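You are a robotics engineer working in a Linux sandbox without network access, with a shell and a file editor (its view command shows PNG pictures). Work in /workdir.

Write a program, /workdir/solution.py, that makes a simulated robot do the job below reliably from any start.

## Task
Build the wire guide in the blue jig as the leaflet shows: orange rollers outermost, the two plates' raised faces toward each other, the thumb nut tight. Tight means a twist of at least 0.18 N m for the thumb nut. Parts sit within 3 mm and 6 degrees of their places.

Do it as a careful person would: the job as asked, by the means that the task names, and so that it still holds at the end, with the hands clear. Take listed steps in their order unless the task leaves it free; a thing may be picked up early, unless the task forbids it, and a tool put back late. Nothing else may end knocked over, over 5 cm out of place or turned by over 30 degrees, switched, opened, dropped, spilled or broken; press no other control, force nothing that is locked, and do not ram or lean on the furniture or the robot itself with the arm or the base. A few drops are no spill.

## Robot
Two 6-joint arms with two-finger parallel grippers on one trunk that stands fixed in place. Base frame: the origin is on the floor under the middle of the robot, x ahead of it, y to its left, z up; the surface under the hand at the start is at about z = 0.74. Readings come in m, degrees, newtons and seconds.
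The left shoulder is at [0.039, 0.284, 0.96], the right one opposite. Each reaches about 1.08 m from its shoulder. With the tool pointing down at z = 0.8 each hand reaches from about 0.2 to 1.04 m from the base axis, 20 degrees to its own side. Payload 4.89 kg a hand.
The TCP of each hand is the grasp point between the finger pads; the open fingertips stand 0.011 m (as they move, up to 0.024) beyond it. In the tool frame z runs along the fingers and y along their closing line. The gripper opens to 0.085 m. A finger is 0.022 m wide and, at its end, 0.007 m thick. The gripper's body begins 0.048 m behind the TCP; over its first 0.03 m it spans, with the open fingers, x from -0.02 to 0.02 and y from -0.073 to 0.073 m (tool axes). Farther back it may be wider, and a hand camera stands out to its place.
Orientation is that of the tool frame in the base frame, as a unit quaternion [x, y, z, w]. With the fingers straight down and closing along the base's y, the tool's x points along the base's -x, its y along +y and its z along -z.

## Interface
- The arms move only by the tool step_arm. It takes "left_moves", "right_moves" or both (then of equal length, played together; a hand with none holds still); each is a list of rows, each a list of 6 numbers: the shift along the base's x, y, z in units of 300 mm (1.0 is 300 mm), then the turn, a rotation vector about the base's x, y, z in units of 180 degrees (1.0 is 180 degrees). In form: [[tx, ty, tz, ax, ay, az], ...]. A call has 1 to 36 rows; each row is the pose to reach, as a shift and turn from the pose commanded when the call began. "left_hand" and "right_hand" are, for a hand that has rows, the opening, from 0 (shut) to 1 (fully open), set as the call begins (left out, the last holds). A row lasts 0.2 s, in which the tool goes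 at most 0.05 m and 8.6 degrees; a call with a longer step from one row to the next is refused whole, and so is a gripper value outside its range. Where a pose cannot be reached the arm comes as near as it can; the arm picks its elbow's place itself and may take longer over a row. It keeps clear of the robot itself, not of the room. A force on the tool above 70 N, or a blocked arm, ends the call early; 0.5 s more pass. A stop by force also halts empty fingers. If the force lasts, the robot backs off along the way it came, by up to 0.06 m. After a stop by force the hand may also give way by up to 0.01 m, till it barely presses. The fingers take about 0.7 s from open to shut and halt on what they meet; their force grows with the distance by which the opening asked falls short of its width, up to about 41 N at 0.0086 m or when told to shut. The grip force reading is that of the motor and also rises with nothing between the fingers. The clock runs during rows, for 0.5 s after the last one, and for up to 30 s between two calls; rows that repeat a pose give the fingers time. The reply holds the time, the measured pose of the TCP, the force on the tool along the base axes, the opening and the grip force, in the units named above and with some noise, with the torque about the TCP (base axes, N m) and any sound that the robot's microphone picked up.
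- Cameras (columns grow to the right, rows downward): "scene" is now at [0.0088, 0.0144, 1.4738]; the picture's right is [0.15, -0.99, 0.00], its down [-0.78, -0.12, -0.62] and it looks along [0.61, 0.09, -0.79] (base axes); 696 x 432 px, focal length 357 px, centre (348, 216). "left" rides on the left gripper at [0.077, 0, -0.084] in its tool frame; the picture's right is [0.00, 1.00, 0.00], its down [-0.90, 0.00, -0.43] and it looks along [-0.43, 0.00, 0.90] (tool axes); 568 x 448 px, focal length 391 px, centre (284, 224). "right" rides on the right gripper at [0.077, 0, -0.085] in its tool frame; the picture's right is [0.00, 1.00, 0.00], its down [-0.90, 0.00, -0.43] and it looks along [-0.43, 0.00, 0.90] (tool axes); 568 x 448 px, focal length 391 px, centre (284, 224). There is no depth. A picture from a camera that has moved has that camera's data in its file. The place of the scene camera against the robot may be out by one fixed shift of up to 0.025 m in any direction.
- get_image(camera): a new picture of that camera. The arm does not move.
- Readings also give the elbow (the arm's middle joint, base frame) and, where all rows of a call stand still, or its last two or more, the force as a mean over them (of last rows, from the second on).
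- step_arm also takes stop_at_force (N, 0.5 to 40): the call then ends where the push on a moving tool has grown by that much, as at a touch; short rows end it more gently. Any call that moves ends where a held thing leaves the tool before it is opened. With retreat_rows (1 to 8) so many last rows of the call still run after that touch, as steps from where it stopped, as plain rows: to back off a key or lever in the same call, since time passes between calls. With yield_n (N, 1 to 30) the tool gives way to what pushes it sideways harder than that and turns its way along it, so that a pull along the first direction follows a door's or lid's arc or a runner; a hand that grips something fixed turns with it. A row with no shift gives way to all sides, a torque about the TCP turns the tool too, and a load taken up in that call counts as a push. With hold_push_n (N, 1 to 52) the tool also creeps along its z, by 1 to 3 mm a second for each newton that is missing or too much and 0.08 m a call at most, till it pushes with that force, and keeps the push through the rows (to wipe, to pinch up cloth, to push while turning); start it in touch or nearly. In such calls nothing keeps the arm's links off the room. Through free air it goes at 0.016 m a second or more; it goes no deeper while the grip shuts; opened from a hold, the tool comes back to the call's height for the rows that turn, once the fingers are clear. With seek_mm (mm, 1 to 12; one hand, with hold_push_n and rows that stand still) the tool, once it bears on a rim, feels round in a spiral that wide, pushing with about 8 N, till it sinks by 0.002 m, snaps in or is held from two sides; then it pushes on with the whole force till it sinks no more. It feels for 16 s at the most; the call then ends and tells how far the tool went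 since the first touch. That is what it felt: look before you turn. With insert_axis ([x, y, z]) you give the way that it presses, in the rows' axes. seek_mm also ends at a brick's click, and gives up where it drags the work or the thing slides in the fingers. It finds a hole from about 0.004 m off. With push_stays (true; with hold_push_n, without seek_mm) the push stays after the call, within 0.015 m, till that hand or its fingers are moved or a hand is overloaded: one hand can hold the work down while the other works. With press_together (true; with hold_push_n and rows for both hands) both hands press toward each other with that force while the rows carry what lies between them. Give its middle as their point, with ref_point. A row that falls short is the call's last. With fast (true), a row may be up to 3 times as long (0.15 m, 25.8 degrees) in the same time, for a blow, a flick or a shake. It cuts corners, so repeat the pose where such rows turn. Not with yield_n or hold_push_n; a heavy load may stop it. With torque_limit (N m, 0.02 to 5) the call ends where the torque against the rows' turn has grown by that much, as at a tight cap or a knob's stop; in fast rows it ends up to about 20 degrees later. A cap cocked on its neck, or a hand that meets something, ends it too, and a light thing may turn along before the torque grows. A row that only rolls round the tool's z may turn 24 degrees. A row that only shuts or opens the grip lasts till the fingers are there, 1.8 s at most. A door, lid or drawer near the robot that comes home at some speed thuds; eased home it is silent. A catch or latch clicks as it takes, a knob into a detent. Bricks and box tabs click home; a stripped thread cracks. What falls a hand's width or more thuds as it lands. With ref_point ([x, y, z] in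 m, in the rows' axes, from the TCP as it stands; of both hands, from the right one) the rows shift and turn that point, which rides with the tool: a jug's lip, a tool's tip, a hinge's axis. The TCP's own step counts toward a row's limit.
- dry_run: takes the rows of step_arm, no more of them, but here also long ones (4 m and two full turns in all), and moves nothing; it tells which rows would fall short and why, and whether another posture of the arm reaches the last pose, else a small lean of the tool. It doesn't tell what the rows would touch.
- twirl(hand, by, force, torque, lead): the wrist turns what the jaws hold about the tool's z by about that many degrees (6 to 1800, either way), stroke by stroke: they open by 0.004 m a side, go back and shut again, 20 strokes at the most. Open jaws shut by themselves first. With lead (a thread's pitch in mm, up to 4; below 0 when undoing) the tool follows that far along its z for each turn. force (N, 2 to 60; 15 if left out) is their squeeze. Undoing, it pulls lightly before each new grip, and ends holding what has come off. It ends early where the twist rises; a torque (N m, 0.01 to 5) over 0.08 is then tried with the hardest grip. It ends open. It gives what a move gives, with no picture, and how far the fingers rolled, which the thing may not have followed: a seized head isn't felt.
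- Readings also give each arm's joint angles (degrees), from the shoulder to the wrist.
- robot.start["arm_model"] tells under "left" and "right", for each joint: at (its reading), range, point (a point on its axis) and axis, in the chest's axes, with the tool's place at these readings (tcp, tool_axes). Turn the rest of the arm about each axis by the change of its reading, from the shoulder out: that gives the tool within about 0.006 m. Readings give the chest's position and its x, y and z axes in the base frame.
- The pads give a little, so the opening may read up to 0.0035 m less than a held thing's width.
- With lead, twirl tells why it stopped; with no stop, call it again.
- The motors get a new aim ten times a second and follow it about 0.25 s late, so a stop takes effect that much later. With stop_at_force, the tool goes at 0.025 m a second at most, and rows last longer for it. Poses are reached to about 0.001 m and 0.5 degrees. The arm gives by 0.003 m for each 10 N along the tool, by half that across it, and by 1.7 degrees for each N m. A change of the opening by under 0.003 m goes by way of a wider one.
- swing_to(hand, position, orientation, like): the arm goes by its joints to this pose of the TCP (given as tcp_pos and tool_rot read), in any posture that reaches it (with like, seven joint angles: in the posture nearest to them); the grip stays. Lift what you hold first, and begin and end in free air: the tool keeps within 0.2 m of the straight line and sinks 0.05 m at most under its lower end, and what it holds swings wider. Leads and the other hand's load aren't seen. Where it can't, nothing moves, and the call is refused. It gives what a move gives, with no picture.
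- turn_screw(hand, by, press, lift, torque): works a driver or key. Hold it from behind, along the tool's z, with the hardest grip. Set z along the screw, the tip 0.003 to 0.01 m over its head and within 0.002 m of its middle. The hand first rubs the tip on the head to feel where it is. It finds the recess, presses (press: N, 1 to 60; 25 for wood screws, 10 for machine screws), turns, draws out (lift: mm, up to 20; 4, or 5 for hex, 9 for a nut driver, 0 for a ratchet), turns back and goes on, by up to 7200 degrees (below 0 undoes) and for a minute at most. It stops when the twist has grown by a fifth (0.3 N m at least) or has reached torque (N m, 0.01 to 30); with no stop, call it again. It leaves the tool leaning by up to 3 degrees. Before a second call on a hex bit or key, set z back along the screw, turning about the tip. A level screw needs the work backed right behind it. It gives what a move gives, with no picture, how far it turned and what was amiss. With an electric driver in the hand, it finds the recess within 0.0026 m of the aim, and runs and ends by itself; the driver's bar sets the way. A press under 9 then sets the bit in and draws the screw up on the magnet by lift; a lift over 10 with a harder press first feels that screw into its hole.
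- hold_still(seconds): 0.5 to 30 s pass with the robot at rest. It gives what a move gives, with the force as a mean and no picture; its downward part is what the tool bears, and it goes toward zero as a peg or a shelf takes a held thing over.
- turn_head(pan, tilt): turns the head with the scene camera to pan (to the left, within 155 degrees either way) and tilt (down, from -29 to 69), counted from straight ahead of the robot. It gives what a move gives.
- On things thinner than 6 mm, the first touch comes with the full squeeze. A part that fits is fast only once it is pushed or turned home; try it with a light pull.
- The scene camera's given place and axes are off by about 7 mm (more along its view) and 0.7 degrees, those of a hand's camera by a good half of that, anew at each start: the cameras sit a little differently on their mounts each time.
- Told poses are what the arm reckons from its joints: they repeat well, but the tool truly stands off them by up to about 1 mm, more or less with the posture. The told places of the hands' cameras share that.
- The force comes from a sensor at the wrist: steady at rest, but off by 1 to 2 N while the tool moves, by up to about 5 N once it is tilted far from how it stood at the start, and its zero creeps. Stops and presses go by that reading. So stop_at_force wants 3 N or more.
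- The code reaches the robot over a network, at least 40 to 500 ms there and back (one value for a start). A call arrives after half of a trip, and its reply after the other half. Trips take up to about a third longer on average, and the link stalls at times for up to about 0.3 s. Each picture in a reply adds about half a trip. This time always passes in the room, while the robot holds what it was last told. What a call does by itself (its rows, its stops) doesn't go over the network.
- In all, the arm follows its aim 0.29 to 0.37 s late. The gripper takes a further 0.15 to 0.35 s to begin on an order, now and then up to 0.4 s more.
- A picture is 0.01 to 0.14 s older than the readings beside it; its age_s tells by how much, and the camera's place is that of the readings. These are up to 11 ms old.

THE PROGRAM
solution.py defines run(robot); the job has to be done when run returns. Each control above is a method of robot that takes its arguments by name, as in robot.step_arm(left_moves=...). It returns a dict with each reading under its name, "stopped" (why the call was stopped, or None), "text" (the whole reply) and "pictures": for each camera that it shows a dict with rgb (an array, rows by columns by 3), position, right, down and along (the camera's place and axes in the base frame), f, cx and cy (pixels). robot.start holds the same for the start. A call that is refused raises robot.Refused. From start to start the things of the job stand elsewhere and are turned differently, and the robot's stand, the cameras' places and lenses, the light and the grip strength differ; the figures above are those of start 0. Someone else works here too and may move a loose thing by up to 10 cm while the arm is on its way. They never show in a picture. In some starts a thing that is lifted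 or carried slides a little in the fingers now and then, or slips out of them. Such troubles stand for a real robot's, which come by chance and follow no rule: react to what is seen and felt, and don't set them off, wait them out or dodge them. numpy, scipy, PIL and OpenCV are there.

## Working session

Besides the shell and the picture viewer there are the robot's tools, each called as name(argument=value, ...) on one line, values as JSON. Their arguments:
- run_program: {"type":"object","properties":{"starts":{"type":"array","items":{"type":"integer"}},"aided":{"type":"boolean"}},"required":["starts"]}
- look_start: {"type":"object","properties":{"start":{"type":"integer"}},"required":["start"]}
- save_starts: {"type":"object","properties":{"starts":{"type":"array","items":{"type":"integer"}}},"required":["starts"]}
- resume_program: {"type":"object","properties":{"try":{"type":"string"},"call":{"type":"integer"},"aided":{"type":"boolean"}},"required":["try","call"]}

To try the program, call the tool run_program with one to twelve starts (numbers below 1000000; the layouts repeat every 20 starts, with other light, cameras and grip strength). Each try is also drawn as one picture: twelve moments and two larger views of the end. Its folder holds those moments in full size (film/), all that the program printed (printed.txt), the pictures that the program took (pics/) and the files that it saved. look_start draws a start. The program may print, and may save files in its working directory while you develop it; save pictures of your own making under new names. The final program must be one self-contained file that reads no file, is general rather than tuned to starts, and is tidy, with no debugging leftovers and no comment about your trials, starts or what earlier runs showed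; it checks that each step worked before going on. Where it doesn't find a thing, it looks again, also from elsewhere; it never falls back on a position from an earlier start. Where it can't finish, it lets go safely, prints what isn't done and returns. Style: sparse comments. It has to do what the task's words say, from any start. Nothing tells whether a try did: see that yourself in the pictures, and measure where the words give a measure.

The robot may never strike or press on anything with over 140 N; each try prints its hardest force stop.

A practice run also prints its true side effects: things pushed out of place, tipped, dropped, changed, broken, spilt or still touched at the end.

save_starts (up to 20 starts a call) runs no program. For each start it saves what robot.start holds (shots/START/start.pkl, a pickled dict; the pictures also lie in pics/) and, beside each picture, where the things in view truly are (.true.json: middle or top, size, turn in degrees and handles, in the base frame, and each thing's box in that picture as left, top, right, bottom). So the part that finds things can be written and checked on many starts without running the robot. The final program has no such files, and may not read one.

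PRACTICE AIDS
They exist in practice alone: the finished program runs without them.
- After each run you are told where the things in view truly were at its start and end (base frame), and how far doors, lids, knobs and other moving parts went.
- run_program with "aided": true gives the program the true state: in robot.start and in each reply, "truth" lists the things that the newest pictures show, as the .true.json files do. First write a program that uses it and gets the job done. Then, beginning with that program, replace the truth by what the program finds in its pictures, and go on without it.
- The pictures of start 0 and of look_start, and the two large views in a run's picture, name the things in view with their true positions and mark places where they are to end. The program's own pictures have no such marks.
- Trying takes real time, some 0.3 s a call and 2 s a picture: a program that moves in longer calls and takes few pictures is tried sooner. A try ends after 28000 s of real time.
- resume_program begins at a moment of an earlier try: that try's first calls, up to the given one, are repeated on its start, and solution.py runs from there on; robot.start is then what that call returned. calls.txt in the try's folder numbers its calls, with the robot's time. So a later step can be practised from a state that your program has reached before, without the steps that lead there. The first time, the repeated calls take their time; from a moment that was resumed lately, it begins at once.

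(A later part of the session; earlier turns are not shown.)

View /workdir/tmp/m.png

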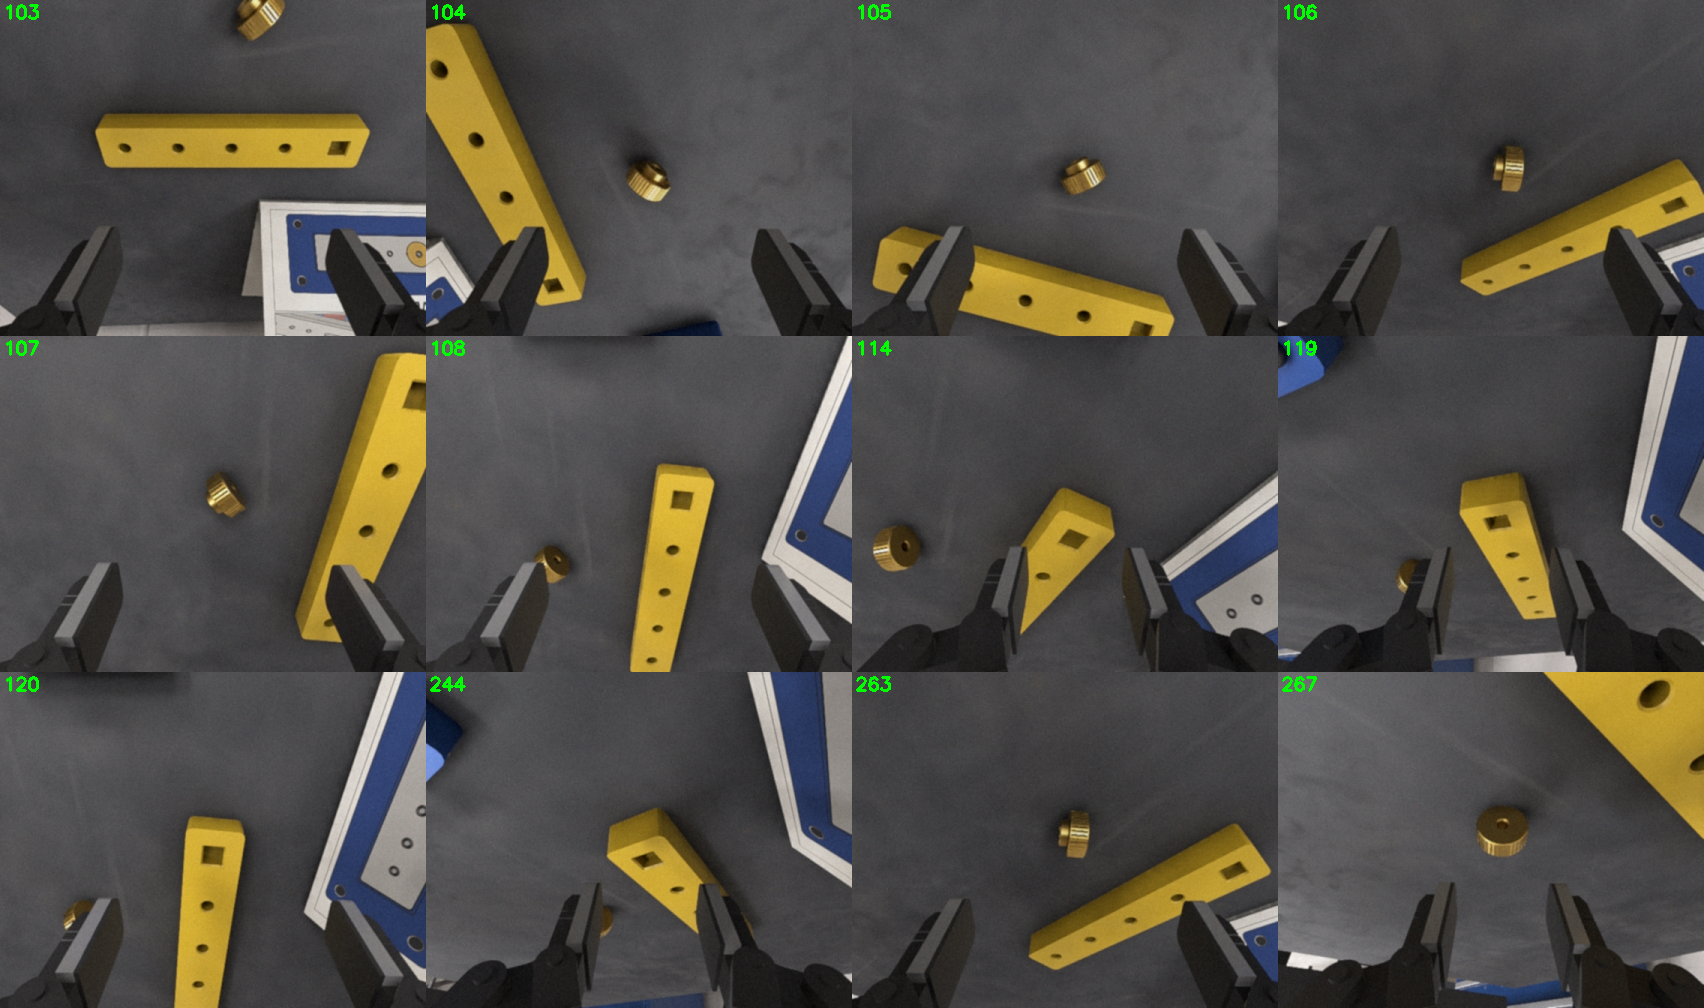

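```bash
cd /workdir && ls && ls src dev && wc -l src/* && cat src/d_vision.py
```

```text
build.sh
dev
pics
runs
shots
solution.py
src
start0
tmp
dev:
base.py
brief.sh
core1.py
dims.py
ends.py
exp1.py
exp2.py
exp3.py
geo.py
hand.py
logs.py
mk.py
mkcal.py
mkrec.py
models.py
mont.py
ns.py
pics.py
rec.sh
rect.py
sub.py
t1.py
t10.py
t11.py
t12.py
t13.py
t14.py
t2.py
t3.py
t4.py
t5.py
t6.py
t7.py
t8.py
t9.py
t_rec.py
t_survey.py
view.py
vision.py

src:
a_geo.py
b_parts.py
c_gripper.py
d_vision.py
e_hand.py
f_grasps.py
g_cell.py
h_job.py
z_dev.py
  179 src/a_geo.py
   78 src/b_parts.py
   57 src/c_gripper.py
  369 src/d_vision.py
  119 src/e_hand.py
   68 src/f_grasps.py
  223 src/g_cell.py
  333 src/h_job.py
  126 src/z_dev.py
 1552 total

# ---------------------------------------------------------------- seeing

# share: the part of the model's visible edges that the pictures show; merit also grows with their number
Fit = namedtuple('Fit', 'T share merit')

SHARP = 12
HUES = {'red': (-2, 14), 'orange': (22.5, 10.5), 'yellow': (48, 15), 'blue': (220, 30)}


class View:
    """A picture of a hand's camera. Its clues tell by colour: 1 for it, -1 against, 0 for hidden or explained."""

    def __init__(self, picture, tool, mount, opening):
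        self.soft = cv2.GaussianBlur(picture['rgb'].astype(np.float32), (0, 0), 0.7)
        self.f, self.centre = picture['f'], np.array([picture['cx'], picture['cy']]) - 0.5
        self.picture, self.tool, self.opening, self.T = picture, tool, opening, tool @ mount
        fingers = [np.array(list(product(*np.reshape(box, (3, 2))))) * MM for box in finger_boxes(opening)]
        self.fingers = np.max([self.outline(apply(tool, P), 0) for P in fingers], axis=0)
        self.finger_gap = cv2.distanceTransform(1 - self.fingers, cv2.DIST_L2, 3)
        gx, gy = (cv2.Sobel(self.soft, cv2.CV_32F, *d) / 4 for d in ((1, 0), (0, 1)))
        xx, xy, yy = (gx * gx).sum(axis=2), (gx * gy).sum(axis=2), (gy * gy).sum(axis=2)
        self.grain = cv2.GaussianBlur(np.dstack([xx - yy, 2 * xy]) / (xx + yy + 400)[..., None], (0, 0), 1)
        self.sharp, self.known = (xx + yy > SHARP ** 2) & (self.finger_gap > 14), np.zeros_like(self.fingers)
        self.sort_colours()

    @property
    def eye(self):
        return self.T[:3, 3]

    def remounted(self, mount):
        return View(self.picture, self.tool, mount, self.opening)

    def project(self, P):
        Q = apply(inv(self.T), P)
        return self.centre + self.f * Q[..., :2] / np.maximum(Q[..., 2:], 0.01)

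    def on_plane(self, uv, z):
        d = np.c_[(uv - self.centre) / self.f, np.ones(len(uv))] @ self.T[:3, :3].T
        return self.eye + d * (z - self.eye[2]) / np.minimum(d[:, 2:], -1e-3)

    def sample(self, image, uv):
        uv = uv.astype(np.float32)
        return cv2.remap(image, uv[..., 0], uv[..., 1], cv2.INTER_LINEAR)

    def outline(self, P, grow):
        mask = np.zeros(self.soft.shape[:2], np.uint8)
        P = P[(P - self.eye) @ self.T[:3, 2] > 0.01]
        if len(P) > 2:
            cv2.fillConvexPoly(mask, cv2.convexHull(np.round(self.project(P)).astype(np.int32)), 1)
        return cv2.dilate(mask, np.ones((2 * grow + 1,) * 2, np.uint8))

    def sort_colours(self):
        free = self.finger_gap > 14
        balanced = self.soft / np.median(self.soft[self.fingers > 0], axis=0)
        sat = cv2.cvtColor(balanced, cv2.COLOR_RGB2HSV)[..., 1]
        balanced /= np.median(balanced[free & (sat <= max(0.3, np.quantile(sat[free], 0.1)))], axis=0)
        hue, sat, _ = cv2.split(cv2.cvtColor(balanced, cv2.COLOR_RGB2HSV))
        masks = {name: (sat > 0.4) & (np.abs(wrap(hue - middle)) < half) for name, (middle, half) in HUES.items()}
        light, size = balanced.min(axis=2), int(0.07 * self.f / (self.eye[2] - TABLE))
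        ground = cv2.GaussianBlur(np.where(sat > 0.3, 1, light), (0, 0), 2.5) + 9 * ~free
        ground = cv2.morphologyEx(ground.astype(np.float32), cv2.MORPH_OPEN, np.ones((size, size), np.uint8))
        masks['pale'] = (sat < 0.4) & (light > 1.35 * np.maximum(ground, 0.8))
        self.clues = {name: cv2.GaussianBlur(2 * mask.astype(np.float32) - 1, (0, 0), 1) * free
                      for name, mask in masks.items()}

    def explain(self, things):
        for thing in things:
            covered = {thing.kind.colour: thing.hull, 'pale': thing.hull}
            if thing.kind is JIG:
                covered['pale'] = apply(thing.T, LETTERING)
            if thing.kind is LEAFLET:
                covered = dict.fromkeys(self.clues, thing.hull)
            for colour in covered.keys() & self.clues.keys():
                self.clues[colour] *= 1 - self.outline(covered[colour], 4)
            if thing.kind in (JIG, STAND, PLATE):
                loops = [np.int32(self.project(apply(thing.T, P)) + 0.5) for P in thing.model.loops]
                cv2.polylines(self.known, loops, True, 1, 5)
            if thing.kind not in (STAND, PLATE):
                self.known |= self.outline(covered['pale'], 4)

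    def confine(self, on_table):
        rows, columns = np.indices(self.known.shape).reshape(2, -1)
        inside = on_table(self.on_plane(np.c_[columns, rows], TABLE)).reshape(self.known.shape)
        self.known |= ~inside
        for clue in self.clues.values():
            clue *= inside

    def stray_clue(self, kind):
        """Where colour tells nothing, a stray part shows by edges that no known thing accounts for."""
        size = int(min(kind.width, 20) * MM * self.f / (self.eye[2] - TABLE)) | 1
        edges = cv2.morphologyEx(np.uint8(self.sharp & (self.known == 0)), cv2.MORPH_CLOSE,
                                 cv2.getStructuringElement(cv2.MORPH_ELLIPSE, (size, size)))
        clue = np.where(edges, 1, np.where((self.known > 0) | (self.finger_gap <= 14), 0, -1)).astype(np.float32)
        colour = self.clues.get(kind.colour, 0)
        return np.where(colour == 0, cv2.GaussianBlur(clue, (0, 0), 1.5), colour)

    def table_points(self):
        """Points round the largest even patch, which is the table top."""
        slope = np.hypot(*np.gradient(cv2.GaussianBlur(self.soft, (0, 0), 2), axis=(0, 1))).max(axis=2)
        even = cv2.erode(np.uint8((slope < 2.2) & (self.finger_gap > 14)), np.ones((25, 25), np.uint8))
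        _, labels, stats, _ = cv2.connectedComponentsWithStats(cv2.dilate(even, np.ones((19, 19), np.uint8)))
        patch = np.argwhere(labels == 1 + stats[1:, cv2.CC_STAT_AREA].argmax())[:, ::-1]
        return self.on_plane(cv2.convexHull(patch.astype(np.int32))[:, 0], TABLE)[:, :2]

    def corners(self, thing):
        """The outermost pixels of the patch of the thing's colour."""
        _, labels = cv2.connectedComponents((self.clues[thing.kind.colour] > 0).astype(np.uint8))
        overlap = np.bincount(labels[self.outline(thing.hull, 0) > 0], minlength=labels.max() + 1)
        patch = np.argwhere((labels > 0) & (overlap[labels] > 200))[:, ::-1]
        return patch[ConvexHull(patch).vertices] if len(patch) else np.zeros((0, 2))

    def outside(self, pixels, P):
        """How far the pixels lie outside the outline of the points P."""
        sides = ConvexHull(self.project(P)).equations
        return (pixels @ sides[:, :2].T + sides[:, 2]).max(axis=1)

    def visible_edges(self, model, T, others=(), margin=12):
        P, tangents = model.edges(apply(inv(T), self.eye))
        Q = apply(T, P)
        ok = self.sample(self.finger_gap, self.project(Q)[None])[0] > margin
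        for other, at in [(model, T)] + [(t.model, t.T) for t in others]:
            ok[ok] = ~hidden(Q[ok], self.eye, other, at)
        return P[ok], tangents[ok]

    def find_edges(self, P, tangents, reach):
        """For each point: the normal in the picture, the nearest strong edge along it and its strength."""
        uv = self.project(P)
        t = self.project(P + 1e-4 * tangents) - uv
        t /= np.linalg.norm(t, axis=1, keepdims=True) + 1e-9
        n = np.c_[-t[:, 1], t[:, 0]]
        s = np.arange(-reach - 1, reach + 1.01, 0.5)
        line = uv[:, None] + n[:, None] * s[:, None]
        profile = sum(self.sample(self.soft, line + k * t[:, None]) for k in (-1, 0, 1)) / 3
        g = np.linalg.norm(profile[:, 2:] - profile[:, :-2], axis=2)
        left, mid, right, s = g[:, :-2], g[:, 1:-1], g[:, 2:], s[2:-2]
        rank = np.where((mid >= left) & (mid > right), np.sqrt(mid) * np.exp(-0.5 * (s / (0.8 * reach)) ** 2), 0)
        i, k = np.arange(len(P)), rank.argmax(axis=1)
        a, b, c = left[i, k], mid[i, k], right[i, k]
        shift = s[k] + 0.25 * np.clip((c - a) / np.maximum(2 * b - a - c, 1e-6), -1, 1)
        return n, uv + n * shift[:, None], np.where(rank[i, k] > 0, b, 0)


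def solve(views, model, place, spread, reaches=(3, 2, 2, 1.5), **sight):
    """Finds x so that the model at place(x, view) lies on the edges. Also returns how well each edge point is met."""
    spread = np.asarray(spread, float)
    x, free = np.zeros(len(spread)), np.flatnonzero(spread)
    edges = [(view, *view.visible_edges(model, place(x, view), **sight)) for view in views]
    for reach in reaches:
        H, b, met = np.diag(1 / spread[free] ** 2), x[free] / spread[free] ** 2, []
        for view, P, tangents in edges:
            if len(P) < 8:
                continue
            T = place(x, view)
            n, target, strength = view.find_edges(apply(T, P), tangents @ T[:3, :3].T, reach)
            r, *nudged = [((view.project(apply(place(at, view), P)) - target) * n).sum(axis=1)
                          for at in [x, *(x + 0.01 * np.eye(len(x))[free])]]
            J = (np.array(nudged) - r) / 0.01
            w = np.clip((strength - 4) / 16, 0, 1) / (1 + (r / (0.35 * reach)) ** 2)
            H, b = H + (J * w) @ J.T, b + (J * w) @ r
            met.extend(np.exp(-0.5 * (r / 0.6) ** 2) * np.clip(strength / 30, 0, 1))
        x[free] -= np.linalg.solve(H, b)
    return x, np.array(met or [0.0])


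def align_camera(views, mount, thing, others):
    """The camera's true mount and the thing's pose that agree best with all the views, and the share of edges met."""
    place = lambda x, view: view.T @ inv(view.tool @ mount @ twist(x[:6])) @ thing.T @ twist(x[6:])
    spread, block = np.array([5, 5, 5, 1, 1, 1, 9, 9, 0.05, 0.01, 0.01, 3]), thing.model.shapes[0]
    hull, corners = np.vstack([block.rim(k)[0] for k in block.rims]), [view.corners(thing) for view in views]
    misses = lambda x: np.hstack([x / spread] + [view.outside(pixels, apply(place(x, view), hull))
                                                 for view, pixels in zip(views, corners)])
    rough = least_squares(misses, np.zeros(12), loss='soft_l1', x_scale=spread, ftol=1e-4).x
    near_rough = lambda x, view: place(rough + x, view)
    x, met = solve(views, thing.model, near_rough, spread, (5, 4, 3, 2, 2, 1.5), others=others)
    return mount @ twist((rough + x)[:6]), thing.T @ twist((rough + x)[6:]), (met > 0.2).mean()


def place_all(poses, P):
    return P @ poses[:, :3, :3].transpose(0, 2, 1) + poses[:, None, :3, 3]


def climb(score, starts, spread, middle, rounds=40, axes=np.eye(3)):
    """Improves each of the poses by random steps about `middle`. Returns them and their scores, best first."""
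    rng, poses = np.random.default_rng(0), np.array(starts)
    best = score(poses)
    for scale in np.geomspace(1, 0.08, rounds):
        step, trial = rng.normal(size=(len(poses), 6)) * spread * scale, poses.copy()
        trial[:, :3, :3] = Rot.from_rotvec(np.radians(step[:, 3:] @ axes.T)).as_matrix() @ poses[:, :3, :3]
        trial[:, :3, 3] += (poses[:, :3, :3] - trial[:, :3, :3]) @ middle + step[:, :3] @ axes.T * MM
        new = score(trial)
        poses[new > best], best = trial[new > best], np.maximum(new, best)
    order = np.argsort(-best)
    return poses[order], best[order]


def fit(views, model, T, spread, axes=np.eye(3), **sight):
    """Lays the model on the edges near T; spread tells how far it may shift (mm) and turn (degrees) along `axes`."""
    edges = []
    for view in views:
        P, tangents = (a[::1 + len(a) // 200] for a in view.visible_edges(model, T, **sight))
        du, dv = (view.project(apply(T, P + 1e-4 * tangents)) - view.project(apply(T, P))).T
        if len(P):
            edges.append((view, P, np.c_[np.cos(2 * np.arctan2(du, -dv)), np.sin(2 * np.arctan2(du, -dv))]))
    if not edges:
        return Fit(T, 0.0, 0.0)
    aligned = lambda poses: sum((view.sample(view.grain, view.project(place_all(poses, P))) * n).sum(axis=(1, 2))
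                                for view, P, n in edges)
    T = climb(aligned, [T] * 40, np.multiply(spread, 0.7), model.middle, 30, axes)[0][0]
    frame = pose(apply(T, model.middle), axes)
    place = lambda x, view=None: frame @ twist(x) @ inv(frame) @ T
    x, met = solve(views, model, place, spread, **sight)
    return Fit(place(x), (met > 0.2).mean(), (met - 0.25).sum())


def best_fit(fits):
    return max(fits, key=lambda f: f.merit)


def support(views, colour, poses, P, weight=1.0):
    """For each pose, the mean clue under the points P, in each view."""
    Q = place_all(poses, P)
    return np.array([(view.sample(view.clues[colour], view.project(Q)) * weight).mean(axis=1) for view in views])


def cover(views, kind, poses):
    """How well each pose covers a patch of the kind's colour and size; of a plate only the upper face is bright."""
    P = kind.model.body * (1, 1, 0) + (0, 0, kind.model.height) if kind is PLATE else kind.model.body
    spill = np.maximum(support(views, kind.colour, poses, kind.model.halo), 0)
    return (support(views, kind.colour, poses, P) - spill).sum(axis=0)


def match(views, kind, starts, spread):
    return climb(lambda poses: cover(views, kind, poses), starts, spread, kind.model.middle)


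def find_leaflet(views):
    """Its foot is a bright edge of the right length that ends on dark table at both sides."""
    values = [view.soft.mean(axis=2) for view in views]
    dark, bright = np.quantile(values, [0.5, 0.97])
    for view, value in zip(views, values):
        paper = np.clip((value - (dark + bright) / 2) * 4 / (bright - dark), -1, 1)
        view.clues['paper'] = (cv2.GaussianBlur(paper, (0, 0), 1.5) * (view.finger_gap > 14)).astype(np.float32)
    sheet = LEAFLET.model
    x, s = np.linspace(-1, 1, 40) * (sheet.half - 0.006), np.linspace(0.015, 0.15, 12)
    inside = np.vstack([sheet.on_sheet(x, 0.012), sheet.on_sheet(x[0], s), sheet.on_sheet(x[-1], s)])
    outside = inside + np.repeat([(0, -0.008, -0.003), (-0.011, 0, 0), (0.011, 0, 0)], [40, 12, 12], axis=0)
    P, weight = np.vstack([inside, outside]), np.repeat([1, -1], len(inside))
    rng = np.random.default_rng(0)
    edge = np.vstack([v.on_plane(np.argwhere(np.diff(v.clues['paper'], axis=0) > 0.3)[:, ::-1], TABLE) for v in views])
    if not len(edge):
        return None
    starts = np.array([flat(*p, rng.uniform(-135, -45)) for p in rng.choice(edge, 6000)])
    rate = lambda poses: support(views, 'paper', poses, P, weight).sum(axis=0)
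    poses, scores = climb(rate, starts[np.argsort(-rate(starts))[:60]], [6, 40, 0, 0, 0, 2], np.zeros(3), 120)
    return Thing(LEAFLET, poses[0]) if scores[0] > 0.5 else None


def blobs(views, kind, z, allowed):
    """Places at height z where a patch of the kind's colour is large enough to be part of it."""
    size = np.sort(np.ptp(kind.model.hull, axis=0))
    places = []
    for view in views:
        _, _, stats, centres = cv2.connectedComponentsWithStats((view.clues[kind.colour] > 0.3).astype(np.uint8))
        P = view.on_plane(centres[1:], z)
        area = stats[1:, cv2.CC_STAT_AREA] * (np.linalg.norm(P - view.eye, axis=1) / view.f) ** 2
        places += [p for p in P[area > 0.08 * size[1] * size[2]] if allowed(p)]
    return places


def turned(kind, T, A):
    """The pose T turned by A about the thing's middle."""
    return T @ pose(kind.model.middle) @ A @ pose(-kind.model.middle)


def twins(kind, T):
    """Poses that cover about the same pixels as T."""
    turns = [np.eye(4), flat(0, 0, 0, 180)] if kind in (JIG, STAND, PLATE) else [np.eye(4)]
    if kind in (PLATE, NUT, BOLT):
        turns += [A @ FLIP for A in turns]
    return [turned(kind, T, A) for A in turns]


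def spins(kind, T):
    """The turns about its own axis that a bolt may have; a lying one rests on a flat of its head."""
    if kind is not BOLT:
        return [T]
    angles = (0, 22, -22, 45) if abs(T[2, 2]) > 0.6 else [wrap(4 * np.degrees(np.arctan2(T[2, 1], T[2, 0]))) / 4]
    return [T @ flat(0, 0, 0, angle) for angle in angles]


def find(views, kind, allowed):
    """The things of a kind that stand on the table, surest first; marks them as explained."""
    found, long = [], kind in (JIG, STAND, PLATE)
    for _ in range(4):
        places = blobs(views, kind, TABLE + kind.model.height / 2, allowed)
        if not places:
            break
        starts = [flat(x, y, TABLE, yaw) for x, y, _ in places for yaw in range(0, 180, 12 if long else 45)]
        poses, scores = match(views, kind, starts, [15, 15, 0, 0, 0, 8] if long else [5, 5, 0, 0, 0, 0])
        if scores[0] < 0.4:
            break
        best = best_fit(fit(views, kind.model, T, [3, 3, 0, 0, 0, 2 * long]) for T in twins(kind, poses[0]))
        found.append((best.share * min(scores[0], 1.5), Thing(kind, best.T, sure=best.share > 0.5 and scores[0] > 0.7)))
        for view in views:
            view.explain([found[-1][1]])
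    return [thing for _, thing in sorted(found, key=lambda f: -f[0])]


def sightings(views, colour, allowed):
    """Places in the room at which most of the views show the colour."""
    rng, P = np.random.default_rng(0), [np.zeros((1, 3))]
    for view in views:
        pixels = np.argwhere(view.clues[colour] > 0.5)[:, ::-1]
        if len(pixels):
            P.append(view.on_plane(rng.choice(pixels, 2000), TABLE + rng.uniform(0.002, 0.08, (2000, 1))))
    P = np.vstack(P)
    P = P[np.argsort(-sum(view.sample(view.clues[colour], view.project(P)[None])[0] for view in views))]
    _, firsts = np.unique(np.round(P / 0.006), axis=0, return_index=True)
    return list(islice(filter(allowed, P[np.sort(firsts)]), 200))


def distinct(kind, poses):
    hull, kept = kind.model.hull, []
    ends = hull[[0, len(hull) // 2]] if kind is PLATE else [(0, 0, 0), (0, 0, kind.model.height)]
    for T in poses:
        if all(np.linalg.norm(apply(T, ends) - apply(U, ends), axis=1).max() > 6 * MM for U in kept):
            kept.append(T)
    return kept[:16]


def recognise(views, kind, allowed, others):
    """Finds a part that may lie in any way, also on top of other things."""
    for view in views:
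        view.clues[kind.colour] = view.stray_clue(kind)
    ways = [turn('z', yaw) @ turn('y', 0 if kind is PLATE else 90) for yaw in range(0, 360, 15)]
    ways += [np.eye(3), turn('x', 180)] * (kind is not PLATE)
    ways += [turn('z', yaw) @ turn('y', tilt) for yaw in range(0, 360, 30) for tilt in (25, 55) if kind in (PIN, BOLT)]
    sunk = lambda T: -min(t.model.distance(apply(inv(t.T) @ T, kind.model.body)).min() for t in others) if others else 0
    places = sightings(views, kind.colour, allowed)
    if not places:
        return None
    starts = np.array([[pose(p - R @ kind.model.middle, R) for p in places] for R in ways])
    starts = np.vstack([poses[np.argsort(-cover(views, kind, poses))[:8]] for poses in starts])
    poses, scores = match(views, kind, starts, [4, 4, 4, 4, 4, 6])
    scores = scores * [allowed(apply(T, kind.model.middle)) and sunk(T) < 6 * MM for T in poses]
    if scores.max() < 0.2:
        return None
    refit = lambda T, scale: fit(views, kind.model, T, np.array([2, 2, 2, 6, 6, 6]) * scale, others=others)
    covered = lambda f: cover(views, kind, np.array(twins(kind, f.T))).max()
    worth = lambda f: f.merit + 60 * covered(f) - 40 * max(sunk(f.T) / MM - 2, 0)
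    fits = sorted((refit(T, 1) for T in distinct(kind, poses[scores > 0.65 * scores.max()])), key=worth)
    best = max((refit(S, 1) for f in fits[-3:] for T in twins(kind, f.T) for S in spins(kind, T)), key=worth)
    best = refit(spins(kind, best.T)[0], 0.5)
    sure = covered(best) > 1.4 and best.share > 0.33
    return Thing(kind, settled(kind, best.T), sure=sure) if covered(best) > 0.6 else None


def settled(kind, T):
    """A pose that is close to resting on the table is put right on it."""
    if apply(T, kind.model.hull)[:, 2].min() > TABLE + 2.5 * MM:
        return T
    axis, middle = T[:3, 2], apply(T, kind.model.middle)
    rests = [np.array([0, 0, np.sign(axis[2])])] + [np.r_[axis[:2], -0.06 * (kind is BOLT)]] * (kind is not PLATE)
    rest = max(rests, key=lambda r: r @ axis)
    if rest @ axis > np.cos(np.radians(5 if kind is PLATE else 8)) ** 2:
        T = pose(middle, Rot.from_rotvec(np.cross(axis, rest)).as_matrix()) @ pose(-middle) @ T
    return raised(T, TABLE - apply(T, kind.model.hull)[:, 2].min())
```

```bash
cd /workdir && cat src/g_cell.py
```

```text
# ---------------------------------------------------------------- the work place

HIGH = 1.05
# x, y, yaw, lean of the left hand: the usual round, and a wider one that looks from other sides
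ROUND = [(0.6, 0.38, 0, 10), (0.35, 0.38, 0, 0), (0.35, 0.1, 0, 0), (0.35, -0.18, 0, 0), (0.6, -0.18, 0, 10),
         (0.6, 0.1, 0, 10)]
WIDE_ROUND = [(0.74, 0.55, -60, 0), (0.6, 0.66, 0, 5), (0.35, 0.64, 0, 0), (0.45, 0.25, -90, 0), (0.3, -0.22, -60, 5),
              (0.55, -0.22, -45, 20), (0.7, -0.05, -30, 10), (0.78, 0.2, -90, 0), (0.7, 0.1, 80, 0)]
# yaw and lean of close views
ANGLES = [(70, 0), (10, -15), (-45, 15), (-90, 0)]


class Cell:
    """Knows where things are, and moves the hands among them."""

    def __init__(self, robot):
        self.robot, self.left, self.right = robot, Hand(robot, 'left'), Hand(robot, 'right')
        self.table = self.leaflet = self.jig = self.stand = None
        self.loose, self.built, self.bad_grasps = [], [], []

    def things(self, *but):
        return [t for t in (self.leaflet, self.jig, self.stand, *self.built, *self.loose) if t and t not in but]

    def near(self, place, radius, *but):
        return [t for t in self.things(self.leaflet, *but) if t.model.distance(apply(inv(t.T), place)) < radius]

    def room(self, P, part):
        """How far each of the points is from all things but the part."""
        return np.min([t.model.distance(apply(inv(t.T), P)) for t in self.things(part)], axis=0)

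    def on_table(self, place, margin=0.015):
        return (place[..., :2] @ self.table[:, :2].T + self.table[:, 2]).max(axis=-1) < -margin

    def needed(self, kind):
        return sum(step.kind is kind for step in STEPS[len(self.built):])

    def park(self, hand):
        goal = hand_pose((0.35, 0.52 * hand.sign, HIGH), 0)
        if np.linalg.norm(hand.T[:3, 3] - goal[:3, 3]) > 0.01:
            self.carry(hand, goal)

    def make_way(self, hand):
        self.park(self.right if hand is self.left else self.left)

    def reaches(self, hand, T):
        self.make_way(hand)
        return hand.reaches(T)

    def travel(self, hand, goal, opening=None):
        self.make_way(hand)
        self.carry(hand, goal, opening)

    def carry(self, hand, goal, opening=None):
        """Up, across at the lowest height that clears everything, and down."""
        points, things = hand.points(max(hand.opening, opening or 0)), self.things(hand.part)
        z = max(T[2, 3] + TABLE + 0.04 - apply(T, points)[:, 2].min() for T in (hand.T, goal))
        for z in np.arange(z, z + 0.35, 0.012):
            A, B = (raised(T, max(0, z - T[2, 3])) for T in (hand.T, goal))
            way = [A, *hand.upright(A), *hand.upright(B), B]
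            if gaps([A] + along(way, 0.015), points, things).min() > (0.02 if hand.part else 0.012):
                break
        way = way[int(A[2, 3] - hand.T[2, 3] < MM):] + [goal] * int(B[2, 3] - goal[2, 3] > MM)
        if opening is not None and way[0] is A and gaps([hand.T], points, things)[0] < 0.012:
            hand.move(way.pop(0))
        hand.move(*way, opening=opening)

    def look_at(self, hand, place, yaw, lean, distance):
        """A picture of the place from as near to this yaw, lean and distance as the hand can come."""
        changes = product((0, -15, 15, -30, 30, -50, 50), (0, 10, 20, 30), (0, 0.03, 0.06, 0.1, 0.16))
        for a, b, c in sorted(changes, key=lambda v: abs(v[0]) / 20 + v[1] / 10 + v[2] / 0.04):
            T = hand_pose(place, yaw + a, lean + b) @ pose((0, 0, -distance - c))
            clear = hand.near_enough(T) and gaps([T], hand_points(0.085), self.things())[0] > 0.015
            if clear and self.reaches(hand, T):
                self.travel(hand, T, 0.085)
                return hand.look()
        return None

    def look_round(self, hand, place, distance):
        angles = [(yaw * hand.sign, lean) for yaw, lean in ANGLES]
        angles = min(angles, angles[::-1], key=lambda a: abs(a[0][0] - hand_yaw(hand.T)))
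        return [view for yaw, lean in angles if (view := self.look_at(hand, place, yaw, lean, distance))]

    def overlook(self, stations):
        views = []
        for x, y, yaw, lean in stations:
            self.travel(self.left, hand_pose((x, y, HIGH), yaw, lean), 0.085)
            views.append(self.left.look())
        return views

    def calibrate(self, hand, thing):
        """Finds how the hand's camera truly sits, by a thing of known shape. Returns the thing's pose and the views."""
        views = self.look_round(hand, apply(thing.T, (0, 0, thing.model.height)), 0.09)
        for view in views:
            view.explain([t for t in self.things(thing) if t.slot is None])
        if len(views) > 1:
            mount, T, share = align_camera(views, hand.mount, thing, self.near(thing.centre, 0.15, thing))
            if share > 0.55:
                hand.mount, hand.calibrated = mount, True
                return T, [view.remounted(mount) for view in views]
        raise Trouble(f'the {hand.side} camera could not be checked against the {thing.kind.name}')

    def find_jig(self, views):
        """Finds the leaflet and the jig, and sets the left camera right by the jig."""
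        self.leaflet = find_leaflet(views)
        for view in views:
            view.explain(self.things(self.jig))
        self.jig = next(iter(find(views, JIG, self.on_table)), None)
        if not self.jig:
            raise Trouble('the jig is not in sight')
        T, close = self.calibrate(self.left, self.jig)
        self.jig.T = max(twins(JIG, T), key=lambda T: fit(close, POCKET, T, [0.5, 0.5, 0, 0, 0, 0]).merit)
        views = [view.remounted(self.left.mount) for view in views]
        self.leaflet = find_leaflet(views)
        return views

    def find_stand(self, views):
        """Finds the axle stand, and sees from its side what it holds and so which end is which."""
        before, self.stand = self.stand, next(iter(find(views, STAND, self.on_table)), None)
        view = self.stand and self.look_at(self.left, self.stand.centre, across(self.stand.T), 15, 0.13)
        options = []
        for T in twins(STAND, self.stand.T) if view else ():
            found = fit([view], STAND.model, T, [4, 4, 0, 0, 0, 1.5])
            parts = [Thing(kind, found.T @ slot, slot) for kind, slot in SLOTS]
            fits = [fit([view], t.model, t.T, [0.5, 0.5, 0.3, 1.5, 1.5, 0], others=[Thing(STAND, found.T)])
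                    for t in parts]
            parts = [t for t, f in zip(parts, fits) if f.share > 0.5]
            as_before = bool(before) and T[:3, 0] @ before.T[:3, 0] > 0.9
            if found.share > 0.4:
                options.append(((as_before, found.merit + sum(max(f.merit, 0) for f in fits)), found.T, parts))
        if not options:
            self.stand = before
            raise Trouble('the axle stand is not in sight')
        _, self.stand.T, self.loose = max(options, key=lambda option: option[0])

    def survey(self, wide):
        """Looks over the whole table and lists the loose things anew."""
        views = self.overlook(ROUND)
        self.table = ConvexHull(np.vstack([view.table_points() for view in views])).equations
        views += self.overlook(WIDE_ROUND * wide)
        if not self.left.calibrated:
            views = self.find_jig(views)
        for view in views:
            view.explain(self.things(self.stand, *self.loose))
        self.find_stand(views)
        for view in views:
            view.explain([self.stand] + self.loose)
        for kind in STANDING:
            self.loose += find(views, kind, self.on_table)[:self.needed(kind)]
        for plate in self.parts(PLATE):
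            plate.sure = False
        return views

    def parts(self, kind):
        return [part for part in self.loose if part.kind is kind]

    def lacks(self, kind):
        return len(self.parts(kind)) < self.needed(kind)

    def search(self, kind, views, way):
        """Looks closely wherever the views show something like a lost part, and along the way that it was carried."""
        places = []
        for view in views:
            view.confine(self.on_table)
        for _ in range(2):
            if found := recognise(views, kind, self.on_table, []):
                places.append(found.centre)
                for view in views:
                    view.explain([found])
        for place in places + [np.r_[place[:2], TABLE + 0.02] for place in way]:
            if self.lacks(kind) and (part := self.examine(kind, place)):
                self.loose.append(part)

    def examine(self, kind, place):
        """Finds out from several sides how a part lies that is at or near the place. None if there is none."""
        for _ in range(3):
            views = self.look_round(self.left, place, 0.085)
            for view in views:
                view.explain(self.things())
                view.confine(self.on_table)
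            allowed = lambda p: self.on_table(p) and np.linalg.norm(p - place) < 0.14
            part = recognise(views, kind, allowed, self.near(place, 0.08))
            if not part:
                break
            if np.linalg.norm(part.centre - place) < 0.04:
                return part if part.sure else None
            place = part.centre
        return None

    def make_sure(self, kind):
        for part in self.parts(kind):
            if not part.sure:
                self.loose.remove(part)
                self.loose += filter(None, [self.examine(kind, part.centre)])

    def move_stand(self, T):
        self.stand.T = T
        for part in self.loose:
            if part.slot is not None:
                part.T = T @ part.slot

    def check_place(self, view, part):
        """Refines the part's place by a view from right above it. Tells whether it is there."""
        if part.slot is not None:
            others = self.near(self.stand.centre, 0.1, self.stand)
            stand = fit([view], STAND.model, self.stand.T, [3, 3, 0.3, 0, 0, 1.5], others=others)
            if stand.share < 0.45:
                raise Trouble('the axle stand is not where it was')
            self.move_stand(stand.T)
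            return True
        yaw = 3 if part.kind is BOLT else 2 if part.kind is PLATE or 15 < tilt_of(part.T) < 165 else 0
        spread, others = [3, 3, 0.2, 0, 0, yaw], self.near(part.centre, 0.06, part)
        found, *rivals = [best_fit(fit([view], part.model, S, spread, others=others) for S in spins(part.kind, T))
                          for T in twins(part.kind, part.T)]
        if found.share < (0.33 if part.kind in (PIN, BOLT) else 0.5) or any(f.merit > found.merit for f in rivals):
            return False
        part.T = found.T
        view.explain(self.things())
        close = lambda p: np.linalg.norm(p - part.centre) < 0.09
        if any(t.sure for kind in STANDING for t in find([view], kind, close)):
            raise Trouble('something has been put beside the ' + part.kind.name)
        return True
```

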